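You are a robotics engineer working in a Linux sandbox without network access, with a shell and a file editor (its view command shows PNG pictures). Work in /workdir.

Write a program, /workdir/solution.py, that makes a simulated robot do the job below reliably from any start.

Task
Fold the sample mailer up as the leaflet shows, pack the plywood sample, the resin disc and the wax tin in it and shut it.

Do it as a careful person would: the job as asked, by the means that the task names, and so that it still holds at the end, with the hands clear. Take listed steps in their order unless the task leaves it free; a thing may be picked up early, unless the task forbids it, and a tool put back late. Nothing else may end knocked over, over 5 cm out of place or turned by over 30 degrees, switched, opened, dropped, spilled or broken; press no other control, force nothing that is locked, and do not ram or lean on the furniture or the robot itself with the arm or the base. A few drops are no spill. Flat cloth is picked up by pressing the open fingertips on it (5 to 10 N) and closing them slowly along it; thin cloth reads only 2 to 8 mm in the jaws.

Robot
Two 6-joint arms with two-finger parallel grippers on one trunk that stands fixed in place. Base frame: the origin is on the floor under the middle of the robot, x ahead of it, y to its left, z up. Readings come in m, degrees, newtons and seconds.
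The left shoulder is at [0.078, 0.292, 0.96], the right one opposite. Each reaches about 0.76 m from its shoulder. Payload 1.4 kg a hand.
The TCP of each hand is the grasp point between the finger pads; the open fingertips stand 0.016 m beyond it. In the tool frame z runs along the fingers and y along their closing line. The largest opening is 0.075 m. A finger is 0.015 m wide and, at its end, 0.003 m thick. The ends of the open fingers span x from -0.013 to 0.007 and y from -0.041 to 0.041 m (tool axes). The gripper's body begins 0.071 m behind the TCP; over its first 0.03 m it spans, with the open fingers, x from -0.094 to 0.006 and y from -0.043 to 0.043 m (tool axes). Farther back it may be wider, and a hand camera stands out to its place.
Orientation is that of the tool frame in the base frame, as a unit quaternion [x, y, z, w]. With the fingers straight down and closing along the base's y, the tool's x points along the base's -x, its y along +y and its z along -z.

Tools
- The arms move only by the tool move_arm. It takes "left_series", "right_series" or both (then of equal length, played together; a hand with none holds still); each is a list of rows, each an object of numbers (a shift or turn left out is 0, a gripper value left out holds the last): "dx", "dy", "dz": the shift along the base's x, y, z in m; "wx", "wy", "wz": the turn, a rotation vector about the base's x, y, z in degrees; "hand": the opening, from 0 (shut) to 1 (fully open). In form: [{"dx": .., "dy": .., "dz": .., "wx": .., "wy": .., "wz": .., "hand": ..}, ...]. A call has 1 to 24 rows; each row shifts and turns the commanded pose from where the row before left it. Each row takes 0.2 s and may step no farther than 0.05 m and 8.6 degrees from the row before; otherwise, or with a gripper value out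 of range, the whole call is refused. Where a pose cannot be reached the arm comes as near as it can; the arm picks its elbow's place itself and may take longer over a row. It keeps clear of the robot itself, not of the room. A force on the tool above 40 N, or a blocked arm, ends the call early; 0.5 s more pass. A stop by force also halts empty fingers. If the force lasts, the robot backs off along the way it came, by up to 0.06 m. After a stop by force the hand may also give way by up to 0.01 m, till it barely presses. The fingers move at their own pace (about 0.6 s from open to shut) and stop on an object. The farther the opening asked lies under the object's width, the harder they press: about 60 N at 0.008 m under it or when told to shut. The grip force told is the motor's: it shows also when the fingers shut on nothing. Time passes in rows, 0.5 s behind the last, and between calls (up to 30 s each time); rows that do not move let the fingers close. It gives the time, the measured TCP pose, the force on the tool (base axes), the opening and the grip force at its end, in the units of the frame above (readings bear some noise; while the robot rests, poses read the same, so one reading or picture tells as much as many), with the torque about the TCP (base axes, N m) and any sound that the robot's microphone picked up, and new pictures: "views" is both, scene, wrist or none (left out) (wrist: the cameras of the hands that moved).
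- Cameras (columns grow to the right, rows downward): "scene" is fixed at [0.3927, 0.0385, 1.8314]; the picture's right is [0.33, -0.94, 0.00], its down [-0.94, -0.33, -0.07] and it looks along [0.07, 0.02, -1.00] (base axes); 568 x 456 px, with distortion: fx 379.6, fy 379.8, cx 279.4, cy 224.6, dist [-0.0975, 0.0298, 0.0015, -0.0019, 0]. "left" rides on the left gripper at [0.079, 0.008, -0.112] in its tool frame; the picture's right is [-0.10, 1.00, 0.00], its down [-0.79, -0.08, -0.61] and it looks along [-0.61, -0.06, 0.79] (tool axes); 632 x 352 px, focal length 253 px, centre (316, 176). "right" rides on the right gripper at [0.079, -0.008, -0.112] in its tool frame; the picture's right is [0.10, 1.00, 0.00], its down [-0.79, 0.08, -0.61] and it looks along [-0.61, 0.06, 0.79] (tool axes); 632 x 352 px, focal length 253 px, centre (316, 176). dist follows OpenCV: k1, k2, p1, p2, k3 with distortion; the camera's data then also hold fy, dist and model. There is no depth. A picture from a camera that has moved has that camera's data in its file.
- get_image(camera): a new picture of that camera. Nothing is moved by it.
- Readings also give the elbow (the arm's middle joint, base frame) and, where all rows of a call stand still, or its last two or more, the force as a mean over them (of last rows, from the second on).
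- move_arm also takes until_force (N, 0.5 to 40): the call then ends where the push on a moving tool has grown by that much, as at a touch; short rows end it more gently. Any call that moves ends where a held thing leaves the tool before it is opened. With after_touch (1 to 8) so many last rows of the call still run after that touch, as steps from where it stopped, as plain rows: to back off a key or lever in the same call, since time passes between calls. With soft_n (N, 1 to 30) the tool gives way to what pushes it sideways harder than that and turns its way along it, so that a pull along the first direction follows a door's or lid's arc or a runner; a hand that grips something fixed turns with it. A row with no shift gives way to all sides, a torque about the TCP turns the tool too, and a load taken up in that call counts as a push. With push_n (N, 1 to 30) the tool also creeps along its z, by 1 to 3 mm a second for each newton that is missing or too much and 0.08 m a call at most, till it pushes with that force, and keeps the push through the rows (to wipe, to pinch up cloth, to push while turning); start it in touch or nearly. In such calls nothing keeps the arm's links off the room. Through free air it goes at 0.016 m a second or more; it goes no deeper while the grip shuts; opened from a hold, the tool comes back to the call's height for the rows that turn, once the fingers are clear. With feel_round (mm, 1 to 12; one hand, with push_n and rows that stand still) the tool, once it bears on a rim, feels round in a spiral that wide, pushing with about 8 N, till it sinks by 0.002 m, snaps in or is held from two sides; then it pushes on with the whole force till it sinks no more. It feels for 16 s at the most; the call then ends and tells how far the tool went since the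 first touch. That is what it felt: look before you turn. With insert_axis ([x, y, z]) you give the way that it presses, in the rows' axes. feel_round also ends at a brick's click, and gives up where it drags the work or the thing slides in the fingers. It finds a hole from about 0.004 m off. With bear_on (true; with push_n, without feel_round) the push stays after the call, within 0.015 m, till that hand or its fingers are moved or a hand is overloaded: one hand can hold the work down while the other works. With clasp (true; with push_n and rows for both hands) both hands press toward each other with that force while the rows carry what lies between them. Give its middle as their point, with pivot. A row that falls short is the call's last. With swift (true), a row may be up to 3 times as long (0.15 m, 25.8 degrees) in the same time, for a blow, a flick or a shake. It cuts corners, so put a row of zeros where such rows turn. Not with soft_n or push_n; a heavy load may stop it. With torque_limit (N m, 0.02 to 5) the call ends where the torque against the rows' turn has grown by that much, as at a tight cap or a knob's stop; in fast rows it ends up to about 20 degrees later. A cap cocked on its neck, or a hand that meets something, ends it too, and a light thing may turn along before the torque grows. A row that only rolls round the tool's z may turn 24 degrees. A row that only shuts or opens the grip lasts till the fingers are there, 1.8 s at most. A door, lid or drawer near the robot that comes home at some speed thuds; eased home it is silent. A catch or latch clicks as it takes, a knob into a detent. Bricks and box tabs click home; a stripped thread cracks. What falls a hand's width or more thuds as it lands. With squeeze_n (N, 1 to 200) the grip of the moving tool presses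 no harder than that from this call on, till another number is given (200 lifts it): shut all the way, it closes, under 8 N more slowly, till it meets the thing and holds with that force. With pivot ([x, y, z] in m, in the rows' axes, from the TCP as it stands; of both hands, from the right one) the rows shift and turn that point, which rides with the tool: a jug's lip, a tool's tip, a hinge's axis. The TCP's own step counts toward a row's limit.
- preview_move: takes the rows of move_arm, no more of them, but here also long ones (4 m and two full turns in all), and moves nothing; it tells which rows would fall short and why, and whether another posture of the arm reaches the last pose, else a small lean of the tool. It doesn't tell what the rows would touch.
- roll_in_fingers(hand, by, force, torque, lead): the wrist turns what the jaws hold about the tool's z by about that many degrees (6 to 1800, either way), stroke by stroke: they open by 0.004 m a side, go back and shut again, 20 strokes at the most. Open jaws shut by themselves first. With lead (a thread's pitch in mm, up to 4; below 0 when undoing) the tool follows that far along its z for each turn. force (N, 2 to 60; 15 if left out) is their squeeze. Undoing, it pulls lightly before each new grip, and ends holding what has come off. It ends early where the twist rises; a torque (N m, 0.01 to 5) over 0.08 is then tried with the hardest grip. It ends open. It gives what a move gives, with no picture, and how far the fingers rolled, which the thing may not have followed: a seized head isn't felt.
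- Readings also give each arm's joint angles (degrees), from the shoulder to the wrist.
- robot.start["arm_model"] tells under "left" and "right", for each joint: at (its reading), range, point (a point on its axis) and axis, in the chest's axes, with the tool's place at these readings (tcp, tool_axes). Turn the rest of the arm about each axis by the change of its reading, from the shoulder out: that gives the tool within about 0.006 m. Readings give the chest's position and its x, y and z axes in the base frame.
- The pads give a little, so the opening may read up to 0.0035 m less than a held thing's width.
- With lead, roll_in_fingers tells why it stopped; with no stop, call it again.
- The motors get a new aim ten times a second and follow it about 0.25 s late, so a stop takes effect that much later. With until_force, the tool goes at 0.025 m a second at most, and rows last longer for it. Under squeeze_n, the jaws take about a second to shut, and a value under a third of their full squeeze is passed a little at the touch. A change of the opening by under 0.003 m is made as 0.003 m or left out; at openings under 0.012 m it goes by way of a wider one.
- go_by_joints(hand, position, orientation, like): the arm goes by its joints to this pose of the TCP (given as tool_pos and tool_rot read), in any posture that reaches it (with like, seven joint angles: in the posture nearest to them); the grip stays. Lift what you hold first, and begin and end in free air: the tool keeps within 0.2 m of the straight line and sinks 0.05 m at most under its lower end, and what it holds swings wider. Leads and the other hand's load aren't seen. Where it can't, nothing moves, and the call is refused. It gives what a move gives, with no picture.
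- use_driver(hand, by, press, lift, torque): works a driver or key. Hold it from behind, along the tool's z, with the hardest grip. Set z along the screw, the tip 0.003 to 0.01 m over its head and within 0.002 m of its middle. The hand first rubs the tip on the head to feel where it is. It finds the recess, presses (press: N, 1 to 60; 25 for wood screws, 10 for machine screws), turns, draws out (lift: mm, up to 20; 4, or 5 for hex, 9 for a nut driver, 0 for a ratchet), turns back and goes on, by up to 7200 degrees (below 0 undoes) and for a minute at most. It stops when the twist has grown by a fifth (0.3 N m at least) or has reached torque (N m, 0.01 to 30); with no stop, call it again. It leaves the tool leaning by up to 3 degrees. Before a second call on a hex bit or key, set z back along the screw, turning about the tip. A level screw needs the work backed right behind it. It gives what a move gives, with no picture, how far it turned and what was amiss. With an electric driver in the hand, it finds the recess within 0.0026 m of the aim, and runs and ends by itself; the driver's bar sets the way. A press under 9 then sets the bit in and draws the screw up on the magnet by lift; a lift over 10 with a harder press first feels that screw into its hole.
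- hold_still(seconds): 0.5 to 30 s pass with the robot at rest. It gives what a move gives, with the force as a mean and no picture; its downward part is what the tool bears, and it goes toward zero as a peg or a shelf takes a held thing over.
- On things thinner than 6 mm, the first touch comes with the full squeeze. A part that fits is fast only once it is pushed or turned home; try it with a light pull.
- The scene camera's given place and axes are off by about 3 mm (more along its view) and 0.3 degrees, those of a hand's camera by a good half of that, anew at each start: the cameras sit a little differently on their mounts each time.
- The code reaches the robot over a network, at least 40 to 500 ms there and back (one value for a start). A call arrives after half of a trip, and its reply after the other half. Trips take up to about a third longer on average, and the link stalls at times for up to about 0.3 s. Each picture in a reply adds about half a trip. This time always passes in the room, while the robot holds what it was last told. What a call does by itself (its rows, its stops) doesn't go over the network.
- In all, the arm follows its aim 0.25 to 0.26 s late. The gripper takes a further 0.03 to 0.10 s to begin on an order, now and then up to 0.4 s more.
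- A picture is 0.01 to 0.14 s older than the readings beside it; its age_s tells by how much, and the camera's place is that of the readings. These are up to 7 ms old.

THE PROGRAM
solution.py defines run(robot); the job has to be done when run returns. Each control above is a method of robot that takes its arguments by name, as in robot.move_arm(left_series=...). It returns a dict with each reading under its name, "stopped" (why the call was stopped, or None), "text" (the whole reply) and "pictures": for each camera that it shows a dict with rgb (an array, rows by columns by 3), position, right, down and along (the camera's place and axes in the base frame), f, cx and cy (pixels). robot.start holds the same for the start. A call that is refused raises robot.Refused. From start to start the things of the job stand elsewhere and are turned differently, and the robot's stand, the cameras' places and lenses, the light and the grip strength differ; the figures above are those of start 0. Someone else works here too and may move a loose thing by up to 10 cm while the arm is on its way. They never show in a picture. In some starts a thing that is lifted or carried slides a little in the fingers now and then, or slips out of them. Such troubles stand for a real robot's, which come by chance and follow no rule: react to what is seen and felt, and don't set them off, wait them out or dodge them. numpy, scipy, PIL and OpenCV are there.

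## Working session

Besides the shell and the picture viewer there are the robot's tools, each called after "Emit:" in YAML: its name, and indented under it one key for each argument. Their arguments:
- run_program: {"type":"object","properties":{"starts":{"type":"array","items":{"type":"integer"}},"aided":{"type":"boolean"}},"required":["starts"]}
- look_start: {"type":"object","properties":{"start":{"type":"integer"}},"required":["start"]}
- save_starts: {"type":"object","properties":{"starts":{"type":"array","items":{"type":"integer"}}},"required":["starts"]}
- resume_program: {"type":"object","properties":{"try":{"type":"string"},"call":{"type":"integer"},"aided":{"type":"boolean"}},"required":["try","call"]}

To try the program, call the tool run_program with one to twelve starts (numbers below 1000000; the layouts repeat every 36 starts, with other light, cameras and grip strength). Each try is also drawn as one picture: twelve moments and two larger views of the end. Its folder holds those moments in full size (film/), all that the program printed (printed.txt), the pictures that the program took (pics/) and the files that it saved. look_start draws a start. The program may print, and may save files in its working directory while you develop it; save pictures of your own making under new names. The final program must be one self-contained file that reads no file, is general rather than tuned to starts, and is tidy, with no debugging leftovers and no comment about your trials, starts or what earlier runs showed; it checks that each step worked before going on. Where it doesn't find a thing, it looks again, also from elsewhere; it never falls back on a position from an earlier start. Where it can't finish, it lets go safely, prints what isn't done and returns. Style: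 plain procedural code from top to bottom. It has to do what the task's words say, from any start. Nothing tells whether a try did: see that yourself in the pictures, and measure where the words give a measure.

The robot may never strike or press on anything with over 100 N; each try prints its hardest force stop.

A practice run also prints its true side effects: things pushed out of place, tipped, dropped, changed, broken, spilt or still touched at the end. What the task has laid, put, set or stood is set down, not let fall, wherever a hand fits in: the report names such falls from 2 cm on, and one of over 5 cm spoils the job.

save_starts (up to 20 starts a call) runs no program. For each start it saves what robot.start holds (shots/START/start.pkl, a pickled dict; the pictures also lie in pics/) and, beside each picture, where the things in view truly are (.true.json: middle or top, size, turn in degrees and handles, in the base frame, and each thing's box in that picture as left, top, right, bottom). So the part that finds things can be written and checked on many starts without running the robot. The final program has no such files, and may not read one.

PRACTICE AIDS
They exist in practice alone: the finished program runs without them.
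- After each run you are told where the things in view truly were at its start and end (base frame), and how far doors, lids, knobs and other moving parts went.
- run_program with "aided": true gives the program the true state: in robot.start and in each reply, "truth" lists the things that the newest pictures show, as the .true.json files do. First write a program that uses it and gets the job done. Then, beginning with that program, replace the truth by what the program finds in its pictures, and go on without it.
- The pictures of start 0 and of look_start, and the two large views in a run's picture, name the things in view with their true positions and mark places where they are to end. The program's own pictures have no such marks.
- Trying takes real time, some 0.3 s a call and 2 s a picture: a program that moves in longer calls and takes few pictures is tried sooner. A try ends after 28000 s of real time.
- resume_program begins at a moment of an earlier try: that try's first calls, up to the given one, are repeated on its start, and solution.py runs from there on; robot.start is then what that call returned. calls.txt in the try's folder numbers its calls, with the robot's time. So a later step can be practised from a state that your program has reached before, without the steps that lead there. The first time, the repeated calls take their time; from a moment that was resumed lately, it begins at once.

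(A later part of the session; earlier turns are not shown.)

Emit:
run_program:
  starts: [0,16,15,27,35,20]
  aided: true

```text
start 0: the program ran to its end; ended at 889 s after 723 calls; force stops 0; side effects: sample box lid is still touched; picture: runs/060_start0/film.png
truly, at the start (base frame, m): sample mailer middle [0.485, 0.105, 0.741], turned -11.0 degrees; plywood sample middle [0.366, -0.074, 0.749], turned -64.0 degrees; sample mailer inside top [0.486, 0.109, 0.743], turned -11.0 degrees; resin disc middle [0.378, -0.205, 0.748], turned -20.0 degrees; wax tin middle [0.426, 0.418, 0.749], turned 174.0 degrees; sample mailer left front ear middle [0.358, 0.055, 0.741], turned to -0.0 degrees (shut 90.0, open 0.0); sample mailer left inner wall middle [0.298, 0.142, 0.741], turned to -0.0 degrees (shut 90.0, open 0.0); sample mailer left wall top middle [0.328, 0.136, 0.741], turned to -0.0 degrees (shut 90.0, open 0.0); sample mailer left outer wall middle [0.36, 0.13, 0.741], turned to -0.0 degrees (shut 90.0, open 0.0); sample mailer front wall middle [0.471, 0.031, 0.741], turned to 0.0 degrees (shut 90.0, open 0.0); sample mailer left back ear middle [0.387, 0.2, 0.741], turned to 0.0 degrees (shut 90.0, open 0.0); sample mailer left lid wing middle [0.408, 0.272, 0.741], turned to 0.0 degrees (shut 90.0, open 0.0); sample mailer back wall middle [0.5, 0.18, 0.741], turned to -0.0 degrees (shut 90.0, open 0.0); sample mailer lid middle [0.514, 0.252, 0.741], turned to -0.0 degrees (shut 90.0, open 0.0); sample mailer right front ear middle [0.584, 0.011, 0.741], turned to -0.0 degrees (shut 90.0, open 0.0); sample mailer tuck flap middle [0.527, 0.321, 0.741], turned to -0.0 degrees (shut 90.0, open 0.0)
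truly, at the end (base frame, m): sample mailer middle [0.352, 0.01, 0.741], turned -95.0 degrees; plywood sample middle [0.361, 0.02, 0.752], turned -98.0 degrees; sample mailer inside top [0.356, 0.01, 0.743], turned -95.0 degrees; resin disc middle [0.359, -0.025, 0.751], turned -17.0 degrees; sample mailer lid middle [0.392, 0.007, 0.844], turned to 6.7 degrees (shut 90.0, open 0.0); sample mailer tuck flap middle [0.365, 0.009, 0.904], turned to 45.8 degrees (shut 90.0, open 0.0); sample mailer right lid wing middle [0.38, -0.1, 0.843], turned to 6.2 degrees (shut 90.0, open 0.0); sample mailer back wall middle [0.398, 0.006, 0.771], turned to 90.9 degrees (shut 90.0, open 0.0); sample mailer right inner wall middle [0.343, -0.095, 0.799], turned to 54.9 degrees (shut 90.0, open 0.0); sample mailer left lid wing middle [0.393, 0.113, 0.843], turned to 23.5 degrees (shut 90.0, open 0.0); sample mailer front wall middle [0.302, 0.015, 0.77], turned to 81.4 degrees (shut 90.0, open 0.0); sample mailer left wall top middle [0.365, 0.151, 0.783], turned to 61.8 degrees (shut 90.0, open 0.0); sample mailer right back ear middle [0.37, -0.087, 0.769], turned to 87.5 degrees (shut 90.0, open 0.0); sample mailer right front ear middle [0.313, -0.082, 0.772], turned to 89.1 degrees (shut 90.0, open 0.0); sample mailer left inner wall middle [0.363, 0.123, 0.795], turned to 60.0 degrees (shut 90.0, open 0.0); sample mailer right outer wall middle [0.342, -0.106, 0.764], turned to 49.7 degrees (shut 90.0, open 0.0)
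truly, parts that move: sample mailer left front ear turns from 90 (shut) to 0 (open) degrees: -0 at the start, -10.4 to 152.6 on the way, 87.9 at the end; sample mailer left inner wall turns from 90 (shut) to 0 (open) degrees: -0 at the start, -2.2 to 113.4 on the way, 60 at the end; sample mailer left wall top turns from 90 (shut) to 0 (open) degrees: -0 at the start, -0 to 153.9 on the way, 61.8 at the end; sample mailer left outer wall turns from 90 (shut) to 0 (open) degrees: -0 at the start, -0 to 90.6 on the way, 41.3 at the end; sample mailer front wall turns from 90 (shut) to 0 (open) degrees: 0 at the start, 0 to 139.8 on the way, 81.4 at the end; sample mailer left back ear turns from 90 (shut) to 0 (open) degrees: 0 at the start, -1.1 to 145.9 on the way, 84.1 at the end; sample mailer left lid wing turns from 90 (shut) to 0 (open) degrees: 0 at the start, -0.1 to 58.9 on the way, 23.5 at the end; sample mailer back wall turns from 90 (shut) to 0 (open) degrees: -0 at the start, -0 to 92.1 on the way, 90.9 at the end
23.6] o3 front=89.6 back=90.4 lid=0.7 LFE=87.9 LBE=85.0 LW=30.5 LO=41.2 LT=59.6 LI=62.8 RW=-1.1 RT=75.1 M[411.  12. 742.] -92 t0
#673 826s/1430 behind R [116.6  99.3 107.5] F[ 4.6 -1.2 -1.1] o0 front=89.7 back=90.3 lid=0.7 LFE=87.9 LBE=84.9 LW=30.5 LO=41.2 LT=59.6 LI=62.8 RW=-1.1 RT=75.1 M[411.  12. 742.] -92 t0
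#683 840s/1462 pinched R [ 58.6  69.  109. ] F[-0.9 -0.8  1.1] o10 front=89.7 lid=2.6 flap=0.9 LFE=87.9 LBE=86.2 LW=30.4 LO=41.2 LT=60.0 LI=62.8 RW=1.3 RT=74.7 M[411.  11. 742.] -92 t0
   pic 687 scene 0.0
   pic 687 right 0.52
   guess {'right wing': 110} 16
#687 843s/1473 check right wing front=89.4 back=90.1 LFE=87.9 LBE=84.6 LW=30.3 LO=41.2 LT=60.1 LI=62.8 RW=7.3 RT=74.3 M[409.  10. 742.] -93 t0
   est  [412.1   7.1 -91.1] front=87~1 back=77~0 LFE=90~1 LBE=90~1 LW=94~7 LO=84~1 LT=89~3 LI=90~3 RFE=90~1 RBE=90~1 RW=98~8 RO=89~1 RT=89~3 RI=90~3
#689 847s/1481 flap gripped R [ 59.4  55.  175.3] F[5.1 0.6 1.7] o2 front=89.7 back=88.1 flap=-1.3 LFE=87.9 LBE=84.1 LW=30.3 LO=41.2 LT=60.1 LI=62.8 RW=7.3 RT=74.1 M[409.  10. 741.] -93 t0
#695 857s/1505 flap bent R [ 59.3  58.4 155.4] F[-0.3  0.   2.9] o2 front=89.7 back=73.9 lid=5.2 flap=77.1 LFE=87.9 LBE=84.1 LW=30.3 LO=41.3 LT=60.1 LI=60.6 RW=7.3 RI=54.8 M[410.  10. 741.] -92 t0
   pic 705 scene 0.5
   pic 705 left 0.68
   pic 705 right 0.64
   guess {'flap': 40} 0
#705 866s/1525 check flap lid=1.5 flap=42.7 LFE=87.9 LBE=84.1 LW=30.3 LO=41.3 LT=60.1 LI=60.6 RW=7.3 RO=51.5 RT=58.4 RI=54.8 M[411.  10. 741.] -92 t0
   est  [412.5   8.8 -92.6] front=86~0 back=77~0 flap=44~1 LFE=90~1 LBE=90~1 LW=92~7 LO=83~1 LT=89~3 LI=90~3 RFE=90~1 RBE=90~1 RW=92~4 RO=89~1 RT=89~3 RI=90~3
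   checkpoint 705
#717 882s/1548 in R [ 19.  -21.   83.1] F[ 0.2 -1.2  6.9] o50 front=81.5 back=92.1 lid=8.9 flap=61.2 LW=20.4 LT=61.7 RFE=89.1 RBE=87.4 RW=6.0 RO=49.8 RI=54.9 M[375.  13. 741.] -93 t0
#719 884s/1552 down R [ 19.1 -19.9  72.5] F[ 4.3  0.9 14.6] o52 front=81.5 back=92.1 lid=8.1 flap=79.7 LW=21.9 LT=61.8 RFE=89.1 RBE=87.5 RW=6.1 RO=49.8 RI=54.9 M[375.  13. 741.] -93 t0
#721 888s/1559 pressed R [ 19.2 -20.   72.1] F[-0.2 -0.5 14.8] o52 front=81.5 back=92.1 lid=8.1 flap=79.9 LW=21.9 LT=61.8 RFE=89.1 RBE=87.5 RW=6.1 RO=49.8 RI=54.9 M[375.  13. 741.] -93 t0
   !! 722 ['stopped in row 2 (right hand): the held thing left the tool; the commanded pose is now the measured one']
#723 889s/1562 shut front=81.4 back=91.2 lid=6.7 flap=45.8 LW=23.5 LT=61.8 LI=60.0 RFE=89.1 RBE=87.5 RW=6.2 RI=54.9 M[352.  10. 741.] -95 t0
   checkpoint 723

start 16: the program crashed; ended at 720 s after 563 calls; force stops 0; side effects: sample box is still touched; sample box left dust is still touched; picture: runs/060_start16/film.png
truly, at the start (base frame, m): sample mailer middle [0.34, 0.067, 0.741], turned 134.0 degrees; plywood sample middle [0.381, -0.15, 0.749], turned 10.0 degrees; sample mailer inside top [0.338, 0.064, 0.743], turned 134.0 degrees; resin disc middle [0.481, -0.192, 0.748], turned 172.0 degrees; wax tin middle [0.302, 0.326, 0.749], turned -68.0 degrees; sample mailer right front ear middle [0.314, 0.201, 0.741], turned to -0.0 degrees (shut 90.0, open 0.0); sample mailer right outer wall middle [0.252, 0.158, 0.741], turned to -0.0 degrees (shut 90.0, open 0.0); sample mailer right wall top middle [0.229, 0.182, 0.741], turned to -0.0 degrees (shut 90.0, open 0.0); sample mailer front wall middle [0.395, 0.119, 0.741], turned to 0.0 degrees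 (shut 90.0, open 0.0); sample mailer right inner wall middle [0.208, 0.204, 0.741], turned to 0.0 degrees (shut 90.0, open 0.0); sample mailer lid middle [0.233, -0.037, 0.741], turned to -0.0 degrees (shut 90.0, open 0.0); sample mailer left lid wing middle [0.308, -0.114, 0.741], turned to 0.0 degrees (shut 90.0, open 0.0); sample mailer tuck flap middle [0.182, -0.086, 0.741], turned to -0.0 degrees (shut 90.0, open 0.0); sample mailer back wall middle [0.286, 0.014, 0.741], turned to -0.0 degrees (shut 90.0, open 0.0); sample mailer left back ear middle [0.367, -0.067, 0.741], turned to 0.0 degrees (shut 90.0, open 0.0); sample mailer right back ear middle [0.207, 0.098, 0.741], turned to 0.0 degrees (shut 90.0, open 0.0)
truly, at the end (base frame, m): sample mailer middle [0.424, 0.027, 0.741], turned -95.0 degrees; plywood sample middle [0.383, -0.402, 0.749], turned -90.0 degrees; sample mailer inside top [0.428, 0.027, 0.743], turned -95.0 degrees; resin disc middle [0.503, -0.405, 0.748], turned 143.0 degrees; wax tin middle [0.285, 0.405, 0.749], turned -48.0 degrees; sample mailer left inner wall middle [0.431, 0.118, 0.771], turned to 85.2 degrees (shut 90.0, open 0.0); sample mailer left outer wall middle [0.432, 0.125, 0.771], turned to 89.5 degrees (shut 90.0, open 0.0); sample mailer left front ear middle [0.405, 0.124, 0.769], turned to 89.4 degrees (shut 90.0, open 0.0); sample mailer left back ear middle [0.46, 0.12, 0.77], turned to 89.3 degrees (shut 90.0, open 0.0); sample mailer left wall top middle [0.432, 0.122, 0.799], turned to 94.1 degrees (shut 90.0, open 0.0); sample mailer right inner wall middle [0.408, -0.163, 0.742], turned to 1.1 degrees (shut 90.0, open 0.0); sample mailer front wall middle [0.377, 0.031, 0.77], turned to 88.5 degrees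 (shut 90.0, open 0.0); sample mailer back wall middle [0.472, 0.023, 0.771], turned to 86.4 degrees (shut 90.0, open 0.0); sample mailer right wall top middle [0.411, -0.132, 0.742], turned to -1.0 degrees (shut 90.0, open 0.0); sample mailer right outer wall middle [0.413, -0.1, 0.742], turned to 0.1 degrees (shut 90.0, open 0.0); sample mailer left lid wing middle [0.481, 0.13, 0.844], turned to 19.1 degrees (shut 90.0, open 0.0)
truly, parts that move: sample mailer right front ear turns from 90 (shut) to 0 (open) degrees: -0 at the start, -12 to 167 on the way, 96.4 at the end; sample mailer right outer wall turns from 90 (shut) to 0 (open) degrees: -0 at the start, -0.2 to 2.9 on the way, 0.1 at the end; sample mailer right wall top turns from 90 (shut) to 0 (open) degrees: -0 at the start, -1 to 1.6 on the way, -1 at the end; sample mailer front wall turns from 90 (shut) to 0 (open) degrees: 0 at the start, -0.1 to 140.5 on the way, 88.5 at the end; sample mailer right inner wall turns from 90 (shut) to 0 (open) degrees: 0 at the start, 0 to 1.2 on the way, 1.1 at the end; sample mailer lid turns from 90 (shut) to 0 (open) degrees: -0 at the start, -4 to 14 on the way, -3.7 at the end; sample mailer left lid wing turns from 90 (shut) to 0 (open) degrees: 0 at the start, 0 to 61.1 on the way, 19.1 at the end; sample mailer tuck flap turns from 90 (shut) to 0 (open) degrees: -0 at the start, -0 to 2.3 on the way, 1.3 at the end
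M[423.  28. 741.] -95 t0
   est  [415.7  30.  -94.5] front=88~2 back=88~0 LFE=90~1 LBE=90~1 LW=21~1 LO=89~1 LT=90~3 LI=90~3 RFE=94~8 RBE=87~1
#549 702s/1181 push 22 level 1.7 R [221.7 -22.4   3.3] F[ -8.1 -13.9  23.1] o59 front=88.4 back=86.3 LFE=89.4 LBE=89.3 LO=89.5 LT=94.1 LI=85.2 RFE=96.4 RT=-0.7 RI=0.9 M[423.  28. 741.] -95 t0
#551 706s/1188 up R [177.5 -20.8  60.7] F[-0.5 -0.3  0. ] o60 front=88.5 back=86.3 LFE=89.4 LBE=89.3 LO=89.5 LT=94.1 LI=85.2 RFE=96.4 RT=-0.8 RI=0.8 M[423.  28. 741.] -95 t0
#553 707s/1192 free R [232.6 -23.2  43. ] F[0.1 0.6 1.4] o60 front=88.5 back=86.3 LFE=89.4 LBE=89.3 LW=19.0 LO=89.5 LT=94.1 LI=85.2 RT=-0.8 RI=0.8 M[423.  28. 741.] -95 t0
   est  [416.4  29.7 -94.7] front=88~2 back=88~0 LFE=90~1 LBE=90~1 LW=22~1 LO=89~1 LT=90~3 LI=90~3 RFE=94~8 RBE=87~1
#559 714s/1205 push 24 level 0.9 R [222.5 -24.5   3.9] F[ -8.5 -14.3  29.7] o58 front=88.5 back=86.4 LFE=89.4 LBE=89.3 LO=89.5 LT=94.1 LI=85.2 RFE=96.4 RT=-1.0 RI=1.2 M[424.  27. 741.] -95 t0
#561 718s/1211 up R [173.6 -23.5  60.6] F[ 0.1  0.  -0.1] o60 front=88.5 back=86.4 LFE=89.4 LBE=89.3 LO=89.5 LT=94.1 LI=85.2 RFE=96.4 RBE=87.3 RT=-1.0 M[424.  27. 741.] -95 t0
#563 720s/1215 free R [230.6 -24.3  44.4] F[-0.2  0.7  2.8] o60 front=88.5 back=86.4 LFE=89.4 LBE=89.3 LW=19.1 LO=89.5 LT=94.1 LI=85.2 RT=-1.0 RI=1.1 M[424.  27. 741.] -95 t0
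   est  [417.2  29.1 -94.7] front=88~2 back=88~0 LFE=90~1 LBE=90~1 LW=22~1 LO=89~1 LT=90~3 LI=90~3 RFE=94~8 RBE=87~1
Traceback (most recent call last):
  File "solution.py", line 1723, in run
    try: experiment(robot)
         ~~~~~~~~~~^^^^^^^
  File "solution.py", line 1745, in experiment
    print('== stage',k); stage(); checkpoint()
                         ~~~~~^^
  File "solution.py", line 1664, in <lambda>
    lambda: lock_side("right", False), pack_all, close_box]
            ~~~~~~~~~^^^^^^^^^^^^^^^^
  File "solution.py", line 1452, in lock_side
    crease_side(worker)
    ~~~~~~~~~~~^^^^^^^^
  File "solution.py", line 1258, in crease_side
    poke(hand, "top", -20, tilted(6, 26), [(210, 30), (197, 62)], 9)
    ~~~~^^^^^^^^^^^^^^^^^^^^^^^^^^^^^^^^^^^^^^^^^^^^^^^^^^^^^^^^^^^^
  File "solution.py", line 1150, in poke
    raise Trouble(f"the {hand} {name} did not come up")
<run_path>.Trouble: the right top did not come up

start 15: the program crashed; ended at 584 s after 482 calls; force stops 0; side effects: sample box is still touched; sample box left inner is still touched; picture: runs/060_start15/film.png
truly, at the start (base frame, m): sample mailer middle [0.393, 0.075, 0.741], turned -89.0 degrees; plywood sample middle [0.452, -0.227, 0.749], turned -45.0 degrees; sample mailer inside top [0.397, 0.075, 0.743], turned -89.0 degrees; resin disc middle [0.531, -0.104, 0.748], turned 92.0 degrees; wax tin middle [0.273, 0.337, 0.749], turned 83.0 degrees; sample mailer right front ear middle [0.32, -0.041, 0.741], turned to -0.0 degrees (shut 90.0, open 0.0); sample mailer left front ear middle [0.318, 0.189, 0.741], turned to -0.0 degrees (shut 90.0, open 0.0); sample mailer left outer wall middle [0.392, 0.202, 0.741], turned to -0.0 degrees (shut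 90.0, open 0.0); sample mailer right outer wall middle [0.394, -0.053, 0.741], turned to -0.0 degrees (shut 90.0, open 0.0); sample mailer right wall top middle [0.395, -0.085, 0.741], turned to -0.0 degrees (shut 90.0, open 0.0); sample mailer left wall top middle [0.392, 0.235, 0.741], turned to -0.0 degrees (shut 90.0, open 0.0); sample mailer right inner wall middle [0.395, -0.116, 0.741], turned to -0.0 degrees (shut 90.0, open 0.0); sample mailer front wall middle [0.318, 0.074, 0.741], turned to 0.0 degrees (shut 90.0, open 0.0); sample mailer left inner wall middle [0.391, 0.266, 0.741], turned to -0.0 degrees (shut 90.0, open 0.0); sample mailer left back ear middle [0.466, 0.191, 0.741], turned to 0.0 degrees (shut 90.0, open 0.0); sample mailer back wall middle [0.469, 0.076, 0.741], turned to -0.0 degrees (shut 90.0, open 0.0)
truly, at the end (base frame, m): sample mailer middle [0.417, 0.021, 0.741], turned -93.0 degrees; plywood sample middle [0.377, -0.417, 0.749], turned -90.0 degrees; sample mailer inside top [0.421, 0.021, 0.743], turned -93.0 degrees; resin disc middle [0.492, -0.415, 0.748], turned 25.0 degrees; sample mailer left inner wall middle [0.421, 0.109, 0.774], turned to 98.8 degrees (shut 90.0, open 0.0); sample mailer left outer wall middle [0.421, 0.12, 0.771], turned to 89.2 degrees (shut 90.0, open 0.0); sample mailer left front ear middle [0.39, 0.117, 0.772], turned to 89.2 degrees (shut 90.0, open 0.0); sample mailer left back ear middle [0.454, 0.115, 0.773], turned to 89.1 degrees (shut 90.0, open 0.0); sample mailer left wall top middle [0.421, 0.117, 0.801], turned to 73.4 degrees (shut 90.0, open 0.0); sample mailer right inner wall middle [0.408, -0.17, 0.742], turned to 0.6 degrees (shut 90.0, open 0.0); sample mailer front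 wall middle [0.366, 0.023, 0.77], turned to 81.4 degrees (shut 90.0, open 0.0); sample mailer right wall top middle [0.41, -0.139, 0.742], turned to 0.4 degrees (shut 90.0, open 0.0); sample mailer back wall middle [0.47, 0.019, 0.77], turned to 77.0 degrees (shut 90.0, open 0.0); sample mailer right outer wall middle [0.411, -0.106, 0.742], turned to 0.1 degrees (shut 90.0, open 0.0); sample mailer right front ear middle [0.382, -0.07, 0.772], turned to 96.1 degrees (shut 90.0, open 0.0); sample mailer left lid wing middle [0.481, 0.124, 0.844], turned to 26.3 degrees (shut 90.0, open 0.0)
truly, parts that move: sample mailer right front ear turns from 90 (shut) to 0 (open) degrees: -0 at the start, -12.4 to 166.4 on the way, 96.1 at the end; sample mailer left front ear turns from 90 (shut) to 0 (open) degrees: -0 at the start, -12.4 to 161.4 on the way, 89.2 at the end; sample mailer left outer wall turns from 90 (shut) to 0 (open) degrees: -0 at the start, -0 to 90.3 on the way, 89.2 at the end; sample mailer right outer wall turns from 90 (shut) to 0 (open) degrees: -0 at the start, -0.2 to 3.1 on the way, 0.1 at the end; sample mailer right wall top turns from 90 (shut) to 0 (open) degrees: -0 at the start, -0.8 to 1.9 on the way, 0.4 at the end; sample mailer left wall top turns from 90 (shut) to 0 (open) degrees: -0 at the start, -0.8 to 149.9 on the way, 73.4 at the end; sample mailer right inner wall turns from 90 (shut) to 0 (open) degrees: -0 at the start, -0 to 1 on the way, 0.6 at the end; sample mailer front wall turns from 90 (shut) to 0 (open) degrees: 0 at the start, -0.1 to 140.7 on the way, 81.4 at the end
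416.  22. 741.] -92 t0
   est  [416.7  28.3 -91.3] front=85~1 back=79~0 LFE=90~1 LBE=90~1 LW=22~1 LO=87~0 LT=90~3 LI=90~3 RFE=95~7 RBE=85~2
#470 568s/1012 push 22 level 2.2 R [220.  -19.9   4.8] F[ -5.9 -11.5  17.5] o59 front=81.4 back=77.0 LFE=89.2 LBE=89.1 LO=89.3 LT=72.8 LI=99.9 RFE=96.1 RT=-0.5 RI=0.7 M[416.  21. 741.] -92 t0
#472 572s/1018 up R [176.5 -18.6  62. ] F[ 1.  -0.4 -1.1] o60 front=81.4 back=77.0 LFE=89.2 LBE=89.1 LO=89.2 LT=72.9 LI=99.7 RFE=96.1 RBE=86.2 RT=-0.4 M[416.  21. 741.] -92 t0
#474 574s/1021 free R [230.2 -20.8  46.9] F[0.  0.4 1.8] o60 front=81.4 back=77.0 LFE=89.2 LBE=89.1 LO=89.2 LT=73.0 LI=99.5 RFE=96.1 RT=-0.4 RI=0.7 M[416.  21. 741.] -92 t0
   est  [417.1  28.  -91.5] front=85~1 back=79~0 LFE=90~1 LBE=90~1 LW=23~1 LO=87~0 LT=90~3 LI=90~3 RFE=95~7 RBE=85~2
#478 578s/1030 push 24 level 2.2 R [220.5 -21.1   5. ] F[ -8.5 -13.6  26.1] o59 front=81.4 back=77.0 LFE=89.2 LBE=89.1 LO=89.2 LT=73.2 LI=99.2 RFE=96.1 RT=-0.8 RI=1.0 M[417.  21. 742.] -92 t0
#480 582s/1036 up R [173.  -19.4  63.5] F[ 2.   1.1 -0.8] o60 front=81.4 back=77.0 LFE=89.2 LBE=89.1 LO=89.2 LT=73.3 LI=98.9 RFE=96.1 RBE=86.2 RT=0.4 M[417.  21. 741.] -93 t0
#482 584s/1040 free R [229.9 -18.8  46.8] F[ 0.6 -0.2  0.5] o60 front=81.4 back=77.0 LFE=89.2 LBE=89.1 LO=89.2 LT=73.4 LI=98.8 RFE=96.1 RT=0.4 RI=0.6 M[417.  21. 741.] -93 t0
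   est  [417.7  27.7 -91.6] front=85~1 back=79~0 LFE=90~1 LBE=90~1 LW=23~1 LO=87~0 LT=90~3 LI=90~3 RFE=95~7 RBE=85~2
Traceback (most recent call last):
  File "solution.py", line 1723, in run
    try: experiment(robot)
         ~~~~~~~~~~^^^^^^^
  File "solution.py", line 1745, in experiment
    print('== stage',k); stage(); checkpoint()
                         ~~~~~^^
  File "solution.py", line 1664, in <lambda>
    lambda: lock_side("right", False), pack_all, close_box]
            ~~~~~~~~~^^^^^^^^^^^^^^^^
  File "solution.py", line 1452, in lock_side
    crease_side(worker)
    ~~~~~~~~~~~^^^^^^^^
  File "solution.py", line 1258, in crease_side
    poke(hand, "top", -20, tilted(6, 26), [(210, 30), (197, 62)], 9)
    ~~~~^^^^^^^^^^^^^^^^^^^^^^^^^^^^^^^^^^^^^^^^^^^^^^^^^^^^^^^^^^^^
  File "solution.py", line 1150, in poke
    raise Trouble(f"the {hand} {name} did not come up")
<run_path>.Trouble: the right top did not come up

start 27: the program crashed; ended at 506 s after 409 calls; force stops 2, the hardest at 40 N; side effects: sample box flap is still touched; picture: runs/060_start27/film.png
truly, at the start (base frame, m): sample mailer middle [0.358, 0.069, 0.741], turned 104.0 degrees; plywood sample middle [0.393, -0.27, 0.749], turned -3.0 degrees; sample mailer inside top [0.354, 0.068, 0.743], turned 104.0 degrees; resin disc middle [0.278, -0.392, 0.748], turned -107.0 degrees; wax tin middle [0.223, 0.306, 0.749], turned -46.0 degrees; sample mailer left back ear middle [0.314, -0.06, 0.741], turned to 0.0 degrees (shut 90.0, open 0.0); sample mailer left inner wall middle [0.404, -0.116, 0.741], turned to -0.0 degrees (shut 90.0, open 0.0); sample mailer left wall top middle [0.396, -0.086, 0.741], turned to -0.0 degrees (shut 90.0, open 0.0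); sample mailer left lid wing middle [0.239, -0.071, 0.741], turned to 0.0 degrees (shut 90.0, open 0.0); sample mailer left outer wall middle [0.389, -0.055, 0.741], turned to -0.0 degrees (shut 90.0, open 0.0); sample mailer right back ear middle [0.258, 0.163, 0.741], turned to 0.0 degrees (shut 90.0, open 0.0); sample mailer right outer wall middle [0.327, 0.193, 0.741], turned to -0.0 degrees (shut 90.0, open 0.0); sample mailer left front ear middle [0.457, -0.025, 0.741], turned to -0.0 degrees (shut 90.0, open 0.0); sample mailer back wall middle [0.284, 0.051, 0.741], turned to -0.0 degrees (shut 90.0, open 0.0); sample mailer right wall top middle [0.319, 0.224, 0.741], turned to -0.0 degrees (shut 90.0, open 0.0); sample mailer lid middle [0.213, 0.033, 0.741], turned to -0.0 degrees (shut 90.0, open 0.0)
truly, at the end (base frame, m): sample mailer middle [0.317, -0.128, 0.757], turned -57.0 degrees; plywood sample middle [0.398, -0.393, 0.749], turned -89.0 degrees; sample mailer inside top [0.32, -0.126, 0.757], turned -57.0 degrees; wax tin middle [0.287, 0.407, 0.749], turned -22.0 degrees; sample mailer left lid wing middle [0.36, 0.027, 0.784], turned to 27.5 degrees (shut 90.0, open 0.0); sample mailer right outer wall middle [0.386, -0.235, 0.757], turned to 0.1 degrees (shut 90.0, open 0.0); sample mailer right back ear middle [0.439, -0.185, 0.742], turned to 1.2 degrees (shut 90.0, open 0.0); sample mailer back wall middle [0.378, -0.088, 0.742], turned to 18.8 degrees (shut 90.0, open 0.0); sample mailer left back ear middle [0.313, 0.007, 0.742], turned to 0.1 degrees (shut 90.0, open 0.0); sample mailer lid middle [0.425, -0.057, 0.778], turned to 52.9 degrees (shut 90.0, open 0.0); sample mailer right lid wing middle [0.483, -0.148, 0.778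], turned to 0.3 degrees (shut 90.0, open 0.0); sample mailer right front ear middle [0.327, -0.258, 0.792], turned to 1.1 degrees (shut 90.0, open 0.0); sample mailer right wall top middle [0.404, -0.262, 0.757], turned to -0.2 degrees (shut 90.0, open 0.0); sample mailer front wall middle [0.263, -0.163, 0.792], turned to 28.7 degrees (shut 90.0, open 0.0); sample mailer tuck flap middle [0.46, -0.034, 0.834], turned to 0.3 degrees (shut 90.0, open 0.0); sample mailer right inner wall middle [0.422, -0.288, 0.757], turned to 0.4 degrees (shut 90.0, open 0.0)
truly, parts that move: sample mailer left back ear turns from 90 (shut) to 0 (open) degrees: 0 at the start, 0 to 0.1 on the way, 0.1 at the end; sample mailer left inner wall turns from 90 (shut) to 0 (open) degrees: -0 at the start, -0.1 to 0.1 on the way, -0.1 at the end; sample mailer left wall top turns from 90 (shut) to 0 (open) degrees: -0 at the start, -0.1 to 0.1 on the way, 0.1 at the end; sample mailer left lid wing turns from 90 (shut) to 0 (open) degrees: 0 at the start, 0 to 63.6 on the way, 27.5 at the end; sample mailer left outer wall turns from 90 (shut) to 0 (open) degrees: -0 at the start, -0.5 to 3.5 on the way, 0 at the end; sample mailer right back ear turns from 90 (shut) to 0 (open) degrees: 0 at the start, -9 to 10.6 on the way, 1.2 at the end; sample mailer right outer wall turns from 90 (shut) to 0 (open) degrees: -0 at the start, -0.2 to 12.7 on the way, 0.1 at the end; sample mailer left front ear turns from 90 (shut) to 0 (open) degrees: -0 at the start, -0 to 0.5 on the way, 0.5 at the end
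 t18
   pic 381 scene 0.0
   pic 381 right 0.0
   guess {'right back ear': 0} 1603
   pic 381 scene 0.0
   pic 381 right 0.0
#381 470s/790 check right back ear front=28.6 back=19.3 lid=53.0 LW=27.5 RFE=1.2 RBE=1.3 RW=0.3 RI=0.4 M[ 317. -127.  756.] -57 t18
   est  [ 392.7   -0.9 -100.8] front=81~4 back=110~4 lid=2~4 LFE=92~8 LBE=92~8 LW=34~1
#382 472s/793 before R [116.2  49.9  23.7] F[-3.4 -1.1  1.9] o0 front=28.6 back=19.3 lid=52.9 LW=27.5 RFE=1.2 RBE=1.3 RW=0.3 RI=0.4 M[ 317. -127.  756.] -57 t18
#391 484s/812 held R [74.6 21.1 12.9] F[-3.7 -3.4  6.4] o0 front=28.6 back=19.2 lid=53.4 flap=0.3 LW=27.5 RBE=1.2 RW=0.3 M[ 318. -126.  757.] -57 t20
   pic 395 scene 0.0
   pic 395 right 0.0
   guess {'right back ear': 0} 1547
   pic 395 scene 0.0
   pic 395 right 0.0
#395 488s/820 check right back ear front=28.6 back=19.0 lid=52.7 flap=0.3 LW=27.5 RFE=1.2 RBE=1.2 RW=0.3 RI=0.4 M[ 316. -128.  757.] -57 t18
   est  [ 392.7   -0.9 -100.8] front=81~4 back=110~4 lid=2~4 LFE=92~8 LBE=92~8 LW=34~1
#396 491s/823 before R [116.4  49.7  24.1] F[-2.   0.8  2.2] o0 front=28.6 back=19.0 lid=52.7 flap=0.3 LW=27.5 RFE=1.2 RBE=1.2 RW=0.3 RI=0.4 M[ 316. -128.  757.] -57 t18
#405 502s/841 held R [73.8 20.6 13.1] F[-1.3 -1.5  2.9] o0 front=28.6 back=19.0 lid=54.0 flap=0.3 LW=27.5 RBE=1.2 RW=0.3 M[ 319. -126.  757.] -56 t19
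   pic 409 scene 0.0
   pic 409 right 0.0
   guess {'right back ear': 0} 1588
   pic 409 scene 0.0
   pic 409 right 0.0
#409 506s/850 check right back ear front=28.7 back=18.8 lid=52.9 flap=0.3 LW=27.5 RFE=1.1 RBE=1.2 RW=0.3 RI=0.4 M[ 317. -128.  757.] -57 t18
   est  [ 392.7   -0.9 -100.8] front=81~4 back=110~4 lid=2~4 LFE=92~8 LBE=92~8 LW=34~1
Traceback (most recent call last):
  File "solution.py", line 1723, in run
    try: experiment(robot)
         ~~~~~~~~~~^^^^^^^
  File "solution.py", line 1745, in experiment
    print('== stage',k); stage(); checkpoint()
                         ~~~~~^^
  File "solution.py", line 1663, in <lambda>
    lambda: fold_ears("left"), lambda: fold_ears("right"), lambda: lock_side("left", True),
                                       ~~~~~~~~~^^^^^^^^^
  File "solution.py", line 1434, in fold_ears
    raise Trouble(f"the {worker} {name} does not stay in")
<run_path>.Trouble: the right back ear does not stay in

start 35: the program crashed; ended at 305 s after 246 calls; force stops 2, the hardest at 40 N; side effects: sample box front is still touched; sample box left dust is still touched; picture: runs/060_start35/film.png
truly, at the start (base frame, m): sample mailer middle [0.571, 0.182, 0.741], turned 110.0 degrees; plywood sample middle [0.702, -0.19, 0.749], turned -7.0 degrees; sample mailer inside top [0.567, 0.181, 0.743], turned 110.0 degrees; resin disc middle [0.579, -0.193, 0.748], turned -15.0 degrees; wax tin middle [0.532, 0.46, 0.749], turned 81.0 degrees; sample mailer right lid wing middle [0.394, 0.234, 0.741], turned to 0.0 degrees (shut 90.0, open 0.0); sample mailer tuck flap middle [0.364, 0.108, 0.741], turned to -0.0 degrees (shut 90.0, open 0.0); sample mailer lid middle [0.43, 0.132, 0.741], turned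 to -0.0 degrees (shut 90.0, open 0.0); sample mailer right back ear middle [0.463, 0.266, 0.741], turned to 0.0 degrees (shut 90.0, open 0.0); sample mailer back wall middle [0.5, 0.157, 0.741], turned to -0.0 degrees (shut 90.0, open 0.0); sample mailer right outer wall middle [0.528, 0.302, 0.741], turned to -0.0 degrees (shut 90.0, open 0.0); sample mailer right wall top middle [0.517, 0.333, 0.741], turned to -0.0 degrees (shut 90.0, open 0.0); sample mailer left lid wing middle [0.467, 0.031, 0.741], turned to 0.0 degrees (shut 90.0, open 0.0); sample mailer right inner wall middle [0.507, 0.363, 0.741], turned to -0.0 degrees (shut 90.0, open 0.0); sample mailer left back ear middle [0.54, 0.049, 0.741], turned to 0.0 degrees (shut 90.0, open 0.0); sample mailer right front ear middle [0.602, 0.316, 0.741], turned to -0.0 degrees (shut 90.0, open 0.0)
truly, at the end (base frame, m): sample mailer middle [0.366, -0.012, 0.764], turned -94.0 degrees; plywood sample middle [0.408, -0.415, 0.749], turned 90.0 degrees; sample mailer inside top [0.366, -0.012, 0.768], turned -94.0 degrees; resin disc middle [0.53, -0.416, 0.748], turned -36.0 degrees; wax tin middle [0.532, 0.46, 0.749], turned 81.0 degrees; sample mailer front wall middle [0.344, 0.005, 0.694], turned to -1.6 degrees (shut 90.0, open 0.0); sample mailer left front ear middle [0.352, 0.117, 0.719], turned to 0.8 degrees (shut 90.0, open 0.0); sample mailer back wall middle [0.39, -0.028, 0.834], turned to -0.6 degrees (shut 90.0, open 0.0); sample mailer left outer wall middle [0.375, 0.113, 0.79], turned to 0.0 degrees (shut 90.0, open 0.0); sample mailer right front ear middle [0.336, -0.108, 0.672], turned to 0.7 degrees (shut 90.0, open 0.0); sample mailer right outer wall middle [0.358, -0.136,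 0.738], turned to 0.0 degrees (shut 90.0, open 0.0); sample mailer left inner wall middle [0.379, 0.175, 0.803], turned to 0.1 degrees (shut 90.0, open 0.0); sample mailer left wall top middle [0.377, 0.145, 0.797], turned to -0.0 degrees (shut 90.0, open 0.0); sample mailer left back ear middle [0.397, 0.085, 0.856], turned to 0.1 degrees (shut 90.0, open 0.0); sample mailer right back ear middle [0.382, -0.14, 0.809], turned to 0.3 degrees (shut 90.0, open 0.0); sample mailer left lid wing middle [0.414, 0.06, 0.926], turned to 20.8 degrees (shut 90.0, open 0.0)
truly, parts that move: sample mailer right lid wing turns from 90 (shut) to 0 (open) degrees: 0 at the start, -0.1 to 0.3 on the way, 0.3 at the end; sample mailer tuck flap turns from 90 (shut) to 0 (open) degrees: -0 at the start, -0 to 0.2 on the way, 0.2 at the end; sample mailer lid turns from 90 (shut) to 0 (open) degrees: -0 at the start, -0.7 to 0.1 on the way, -0.7 at the end; sample mailer right back ear turns from 90 (shut) to 0 (open) degrees: 0 at the start, 0 to 0.3 on the way, 0.3 at the end; sample mailer back wall turns from 90 (shut) to 0 (open) degrees: -0 at the start, -0.6 to 0.2 on the way, -0.6 at the end; sample mailer right outer wall turns from 90 (shut) to 0 (open) degrees: -0 at the start, -0.1 to 0.2 on the way, 0 at the end; sample mailer right wall top turns from 90 (shut) to 0 (open) degrees: -0 at the start, -0.1 to -0 on the way, -0 at the end; sample mailer left lid wing turns from 90 (shut) to 0 (open) degrees: 0 at the start, 0 to 51.6 on the way, 20.8 at the end
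9s/312 placed  M[420.  -2. 742.] -91 t0
   est  [426.3   4.2 -90.3] 
   true ply [ 408. -415.  749.] y90 t0 res [ 530. -416.  748.] y-36 t0 wax [532. 460. 749.] y81 t0 | est ply [ 423. -410.   90.] res [ 543. -410.   90.] wax [537. 459.   0.]
   checkpoint 175
== stage 1
#199 244s/369 push 18 level 0.6 L [129.3 165.4   1.7] F[-2.4  4.4  3.7] o60 RBE=0.3 RW=0.3 M[420.  -2. 742.] -91 t0
#201 248s/377 up L [104.7 165.7  37. ] F[ 1.6 -2.  -0.1] o60 LW=4.1 RBE=0.3 RW=0.3 M[420.  -2. 742.] -91 t0
#203 249s/382 free L [147.1 165.   42.8] F[ 8.8 -3.  -1. ] o60 LW=4.1 RBE=0.3 RW=0.3 M[420.  -2. 742.] -91 t0
   est  [426.6   4.6 -90.4] LW=4~2
#209 256s/395 push 20 level 1.1 L [128.7 165.7   2.1] F[-10.5   8.2   3.7] o60 LW=4.3 RBE=0.3 RW=0.3 M[420.  -2. 742.] -91 t0
#211 259s/402 up L [111.8 166.   38. ] F[-2.9  4.2  0.9] o60 LW=51.6 RBE=0.3 RW=0.3 M[420.  -2. 742.] -91 t0
#213 261s/407 free L [147.1 163.3  41.9] F[11.2 -4.4 -3.4] o60 LW=25.8 RBE=0.3 RW=0.3 M[420.  -2. 742.] -91 t0
   est  [427.7   4.9 -90.6] LW=25~1
#224 275s/432 wedged L [ 90.2 162.8   2.6] F[-10.6   2.9   2.6] o0 front=-0.6 LW=50.7 M[420.  -2. 742.] -91 t0
#227 283s/447 lifted L [ 81.2  10.6 200.6] F[ 2.6  0.4 -0.3] o0 front=-1.3 lid=-0.7 LFE=0.8 LW=27.1 RFE=0.7 M[375.  -4. 791.] -91 t72
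   pic 234 right 0.68
   guess {'front': 10} 145
#234 290s/462 check front front=-1.3 LFE=0.8 LW=27.0 RFE=0.7 M[412.  -4. 742.] -93 t0
   est  [417.7   1.7 -92.7] front=22~4 LW=26~1
Traceback (most recent call last):
  File "solution.py", line 1723, in run
    try: experiment(robot)
         ~~~~~~~~~~^^^^^^^
  File "solution.py", line 1745, in experiment
    print('== stage',k); stage(); checkpoint()
                         ~~~~~^^
  File "solution.py", line 1662, in <lambda>
    STAGES = [arrange, lambda: lift_walls("right", "left"), lambda: stand_walls("right", "left"),
                               ~~~~~~~~~~^^^^^^^^^^^^^^^^^
  File "solution.py", line 1352, in lift_walls
    hold(holder, spot, tool, 20)
    ~~~~^^^^^^^^^^^^^^^^^^^^^^^^
  File "solution.py", line 652, in hold
    press(hand, force)
    ~~~~~^^^^^^^^^^^^^
  File "solution.py", line 555, in press
    raise Trouble(f"the {hand} hand finds nothing firm to press on")
<run_path>.Trouble: the right hand finds nothing firm to press on

start 20: the program ran to its end; ended at 774 s after 673 calls; force stops 0; side effects: none; picture: runs/060_start20/film.png
truly, at the start (base frame, m): sample mailer middle [0.457, 0.09, 0.741], turned -173.0 degrees; plywood sample middle [0.303, -0.169, 0.749], turned -94.0 degrees; sample mailer inside top [0.458, 0.086, 0.743], turned -173.0 degrees; resin disc middle [0.253, -0.094, 0.748], turned 69.0 degrees; wax tin middle [0.316, 0.389, 0.749], turned 103.0 degrees; sample mailer right back ear middle [0.353, 0.002, 0.741], turned to 0.0 degrees (shut 90.0, open 0.0); sample mailer right inner wall middle [0.268, 0.066, 0.741], turned to -0.0 degrees (shut 90.0, open 0.0); sample mailer right wall top middle [0.299, 0.07, 0.741], turned to -0.0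 degrees (shut 90.0, open 0.0); sample mailer right lid wing middle [0.369, -0.071, 0.741], turned to 0.0 degrees (shut 90.0, open 0.0); sample mailer right outer wall middle [0.331, 0.074, 0.741], turned to -0.0 degrees (shut 90.0, open 0.0); sample mailer right front ear middle [0.334, 0.149, 0.741], turned to -0.0 degrees (shut 90.0, open 0.0); sample mailer back wall middle [0.467, 0.015, 0.741], turned to -0.0 degrees (shut 90.0, open 0.0); sample mailer lid middle [0.476, -0.058, 0.741], turned to -0.0 degrees (shut 90.0, open 0.0); sample mailer front wall middle [0.448, 0.165, 0.741], turned to 0.0 degrees (shut 90.0, open 0.0); sample mailer tuck flap middle [0.485, -0.128, 0.741], turned to -0.0 degrees (shut 90.0, open 0.0); sample mailer left lid wing middle [0.583, -0.044, 0.741], turned to 0.0 degrees (shut 90.0, open 0.0)
truly, at the end (base frame, m): sample mailer middle [0.415, 0.009, 0.741], turned -96.0 degrees; plywood sample middle [0.419, 0.002, 0.752], turned -98.0 degrees; sample mailer inside top [0.419, 0.009, 0.743], turned -96.0 degrees; resin disc middle [0.42, -0.048, 0.751], turned 79.0 degrees; wax tin middle [0.44, 0.047, 0.752], turned 49.0 degrees; sample mailer lid middle [0.415, 0.009, 0.797], turned to 91.5 degrees (shut 90.0, open 0.0); sample mailer front wall middle [0.368, 0.014, 0.77], turned to 89.1 degrees (shut 90.0, open 0.0); sample mailer tuck flap middle [0.371, 0.013, 0.769], turned to 88.1 degrees (shut 90.0, open 0.0); sample mailer right wall top middle [0.406, -0.086, 0.799], turned to 93.3 degrees (shut 90.0, open 0.0); sample mailer right lid wing middle [0.409, -0.075, 0.777], turned to 96.7 degrees (shut 90.0, open 0.0); sample mailer right inner wall middle [0.406, -0.082, 0.771], turned to 86.0 degrees (shut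 90.0, open 0.0); sample mailer back wall middle [0.461, 0.005, 0.771], turned to 91.3 degrees (shut 90.0, open 0.0); sample mailer right back ear middle [0.432, -0.088, 0.768], turned to 89.4 degrees (shut 90.0, open 0.0); sample mailer left wall top middle [0.424, 0.104, 0.799], turned to 94.7 degrees (shut 90.0, open 0.0); sample mailer left lid wing middle [0.425, 0.093, 0.777], turned to 96.5 degrees (shut 90.0, open 0.0); sample mailer left inner wall middle [0.424, 0.1, 0.771], turned to 84.6 degrees (shut 90.0, open 0.0)
truly, parts that move: sample mailer right back ear turns from 90 (shut) to 0 (open) degrees: 0 at the start, -5.1 to 152 on the way, 89.4 at the end; sample mailer right inner wall turns from 90 (shut) to 0 (open) degrees: -0 at the start, -1.3 to 111.1 on the way, 86 at the end; sample mailer right wall top turns from 90 (shut) to 0 (open) degrees: -0 at the start, -0 to 101.9 on the way, 93.3 at the end; sample mailer right lid wing turns from 90 (shut) to 0 (open) degrees: 0 at the start, -0.9 to 168.4 on the way, 96.7 at the end; sample mailer right outer wall turns from 90 (shut) to 0 (open) degrees: -0 at the start, -0.2 to 90.4 on the way, 89.5 at the end; sample mailer right front ear turns from 90 (shut) to 0 (open) degrees: -0 at the start, -9.3 to 165.7 on the way, 89.4 at the end; sample mailer back wall turns from 90 (shut) to 0 (open) degrees: -0 at the start, -0.3 to 91.4 on the way, 91.3 at the end; sample mailer lid turns from 90 (shut) to 0 (open) degrees: -0 at the start, -13.2 to 91.5 on the way, 91.5 at the end
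93.1 RI=86.2 M[415.   9. 742.] -96 t0
   est  [417.7   9.  -96.7] front=89~0 back=88~0 LFE=89~1 LBE=90~1 LW=98~7 LO=88~0 LT=89~3 LI=90~3 RFE=90~1 RBE=90~1 RO=88~0 RT=89~3 RI=90~3
#614 705s/1343 front gripped L [ 46.3 -49.   35.2] F[-0.7  0.5 23. ] o2 front=89.8 back=89.6 lid=-0.7 LBE=89.4 LW=97.3 LO=89.5 LT=94.6 LI=84.7 RW=-0.7 RO=89.5 RT=93.1 M[414.   9. 742.] -95 t0
#615 708s/1350 behind R [118.1  79.5 110.9] F[ 7.3 -0.5 -0.9] o0 front=89.8 back=89.6 lid=-0.7 LBE=89.4 LW=97.3 LO=89.5 LT=94.6 LI=84.7 RBE=89.4 RW=-0.7 RT=93.1 M[414.   9. 742.] -95 t0
#625 721s/1391 pinched R [ 60.1  44.5 109.7] F[-0.1 -0.4 -0.8] o10 front=89.9 lid=0.7 LBE=89.4 LW=97.3 LO=89.5 LT=94.7 LI=84.6 RBE=89.4 RW=168.4 RT=93.2 M[414.   9. 742.] -95 t0
   guess {'right wing': 90} 6
#629 724s/1405 check right wing front=89.8 back=89.9 LBE=89.4 LW=97.3 LO=89.5 LT=94.7 LI=84.6 RW=97.5 RO=89.5 RT=93.2 M[414.   9. 742.] -95 t0
   est  [416.6   8.7 -95.8] front=89~0 back=88~0 LFE=89~1 LBE=89~1 LW=97~4 LO=88~0 LT=88~3 LI=90~3 RFE=90~1 RBE=90~1 RW=98~6 RO=88~0 RT=89~3 RI=90~3
#631 728s/1415 flap gripped R [ 58.8  48.9 174.4] F[-1.7 -0.6  0.5] o2 front=89.8 back=90.0 lid=0.7 flap=-1.6 LW=97.3 LO=89.5 LT=94.7 LI=84.6 RW=97.5 RT=93.2 RI=86.1 M[414.   9. 742.] -96 t0
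#637 737s/1448 flap bent R [ 57.8  58.4 155.4] F[-2.3 -3.5  3.7] o2 front=89.7 back=84.6 lid=-13.0 flap=83.8 LW=97.3 LO=89.5 LT=94.7 LI=84.6 RBE=89.3 RW=97.4 RT=93.2 M[415.   9. 741.] -95 t0
   guess {'flap': 40} 0
#647 745s/1471 check flap lid=-0.8 flap=42.8 LW=97.3 LO=89.5 LT=94.7 LI=84.6 RBE=89.4 RW=97.4 RO=89.5 RT=93.2 RI=86.0 M[415.   9. 741.] -95 t0
   est  [418.7   8.6 -95.8] front=90~0 back=88~0 flap=43~1 LFE=89~1 LBE=89~1 LW=97~4 LO=88~0 LT=88~3 LI=90~3 RFE=90~1 RBE=90~1 RW=98~3 RO=88~0 RT=89~3 RI=90~3
   checkpoint 647
#661 762s/1495 in R [ 20.8 -29.6  79.7] F[-1.3 -1.8  1.8] o50 front=89.2 back=91.3 lid=67.4 flap=105.0 LW=96.5 LT=94.7 RBE=89.4 RW=96.7 RO=89.5 RT=93.3 RI=86.0 M[415.   9. 741.] -96 t0
#663 764s/1498 down R [ 20.5 -33.4  66.1] F[1.4 0.1 3.9] o50 front=89.3 back=91.3 lid=83.1 flap=95.9 LW=96.5 LT=94.7 RBE=89.4 RW=96.7 RO=89.5 RT=93.3 RI=86.0 M[415.   9. 741.] -96 t0
#671 773s/1510 pressed R [ 21.7 -33.4  57.3] F[ 0.8  0.2 12.8] o50 front=89.1 back=91.4 lid=91.5 flap=88.1 LW=96.5 LT=94.7 RBE=89.4 RW=96.7 RO=89.5 RT=93.3 RI=86.0 M[415.   9. 741.] -96 t0
#673 774s/1512 shut front=89.1 back=91.3 lid=91.5 flap=88.1 LW=96.5 LT=94.7 RBE=89.4 RW=96.7 RO=89.5 RT=93.3 RI=86.0 M[415.   9. 741.] -96 t0
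   checkpoint 673
```

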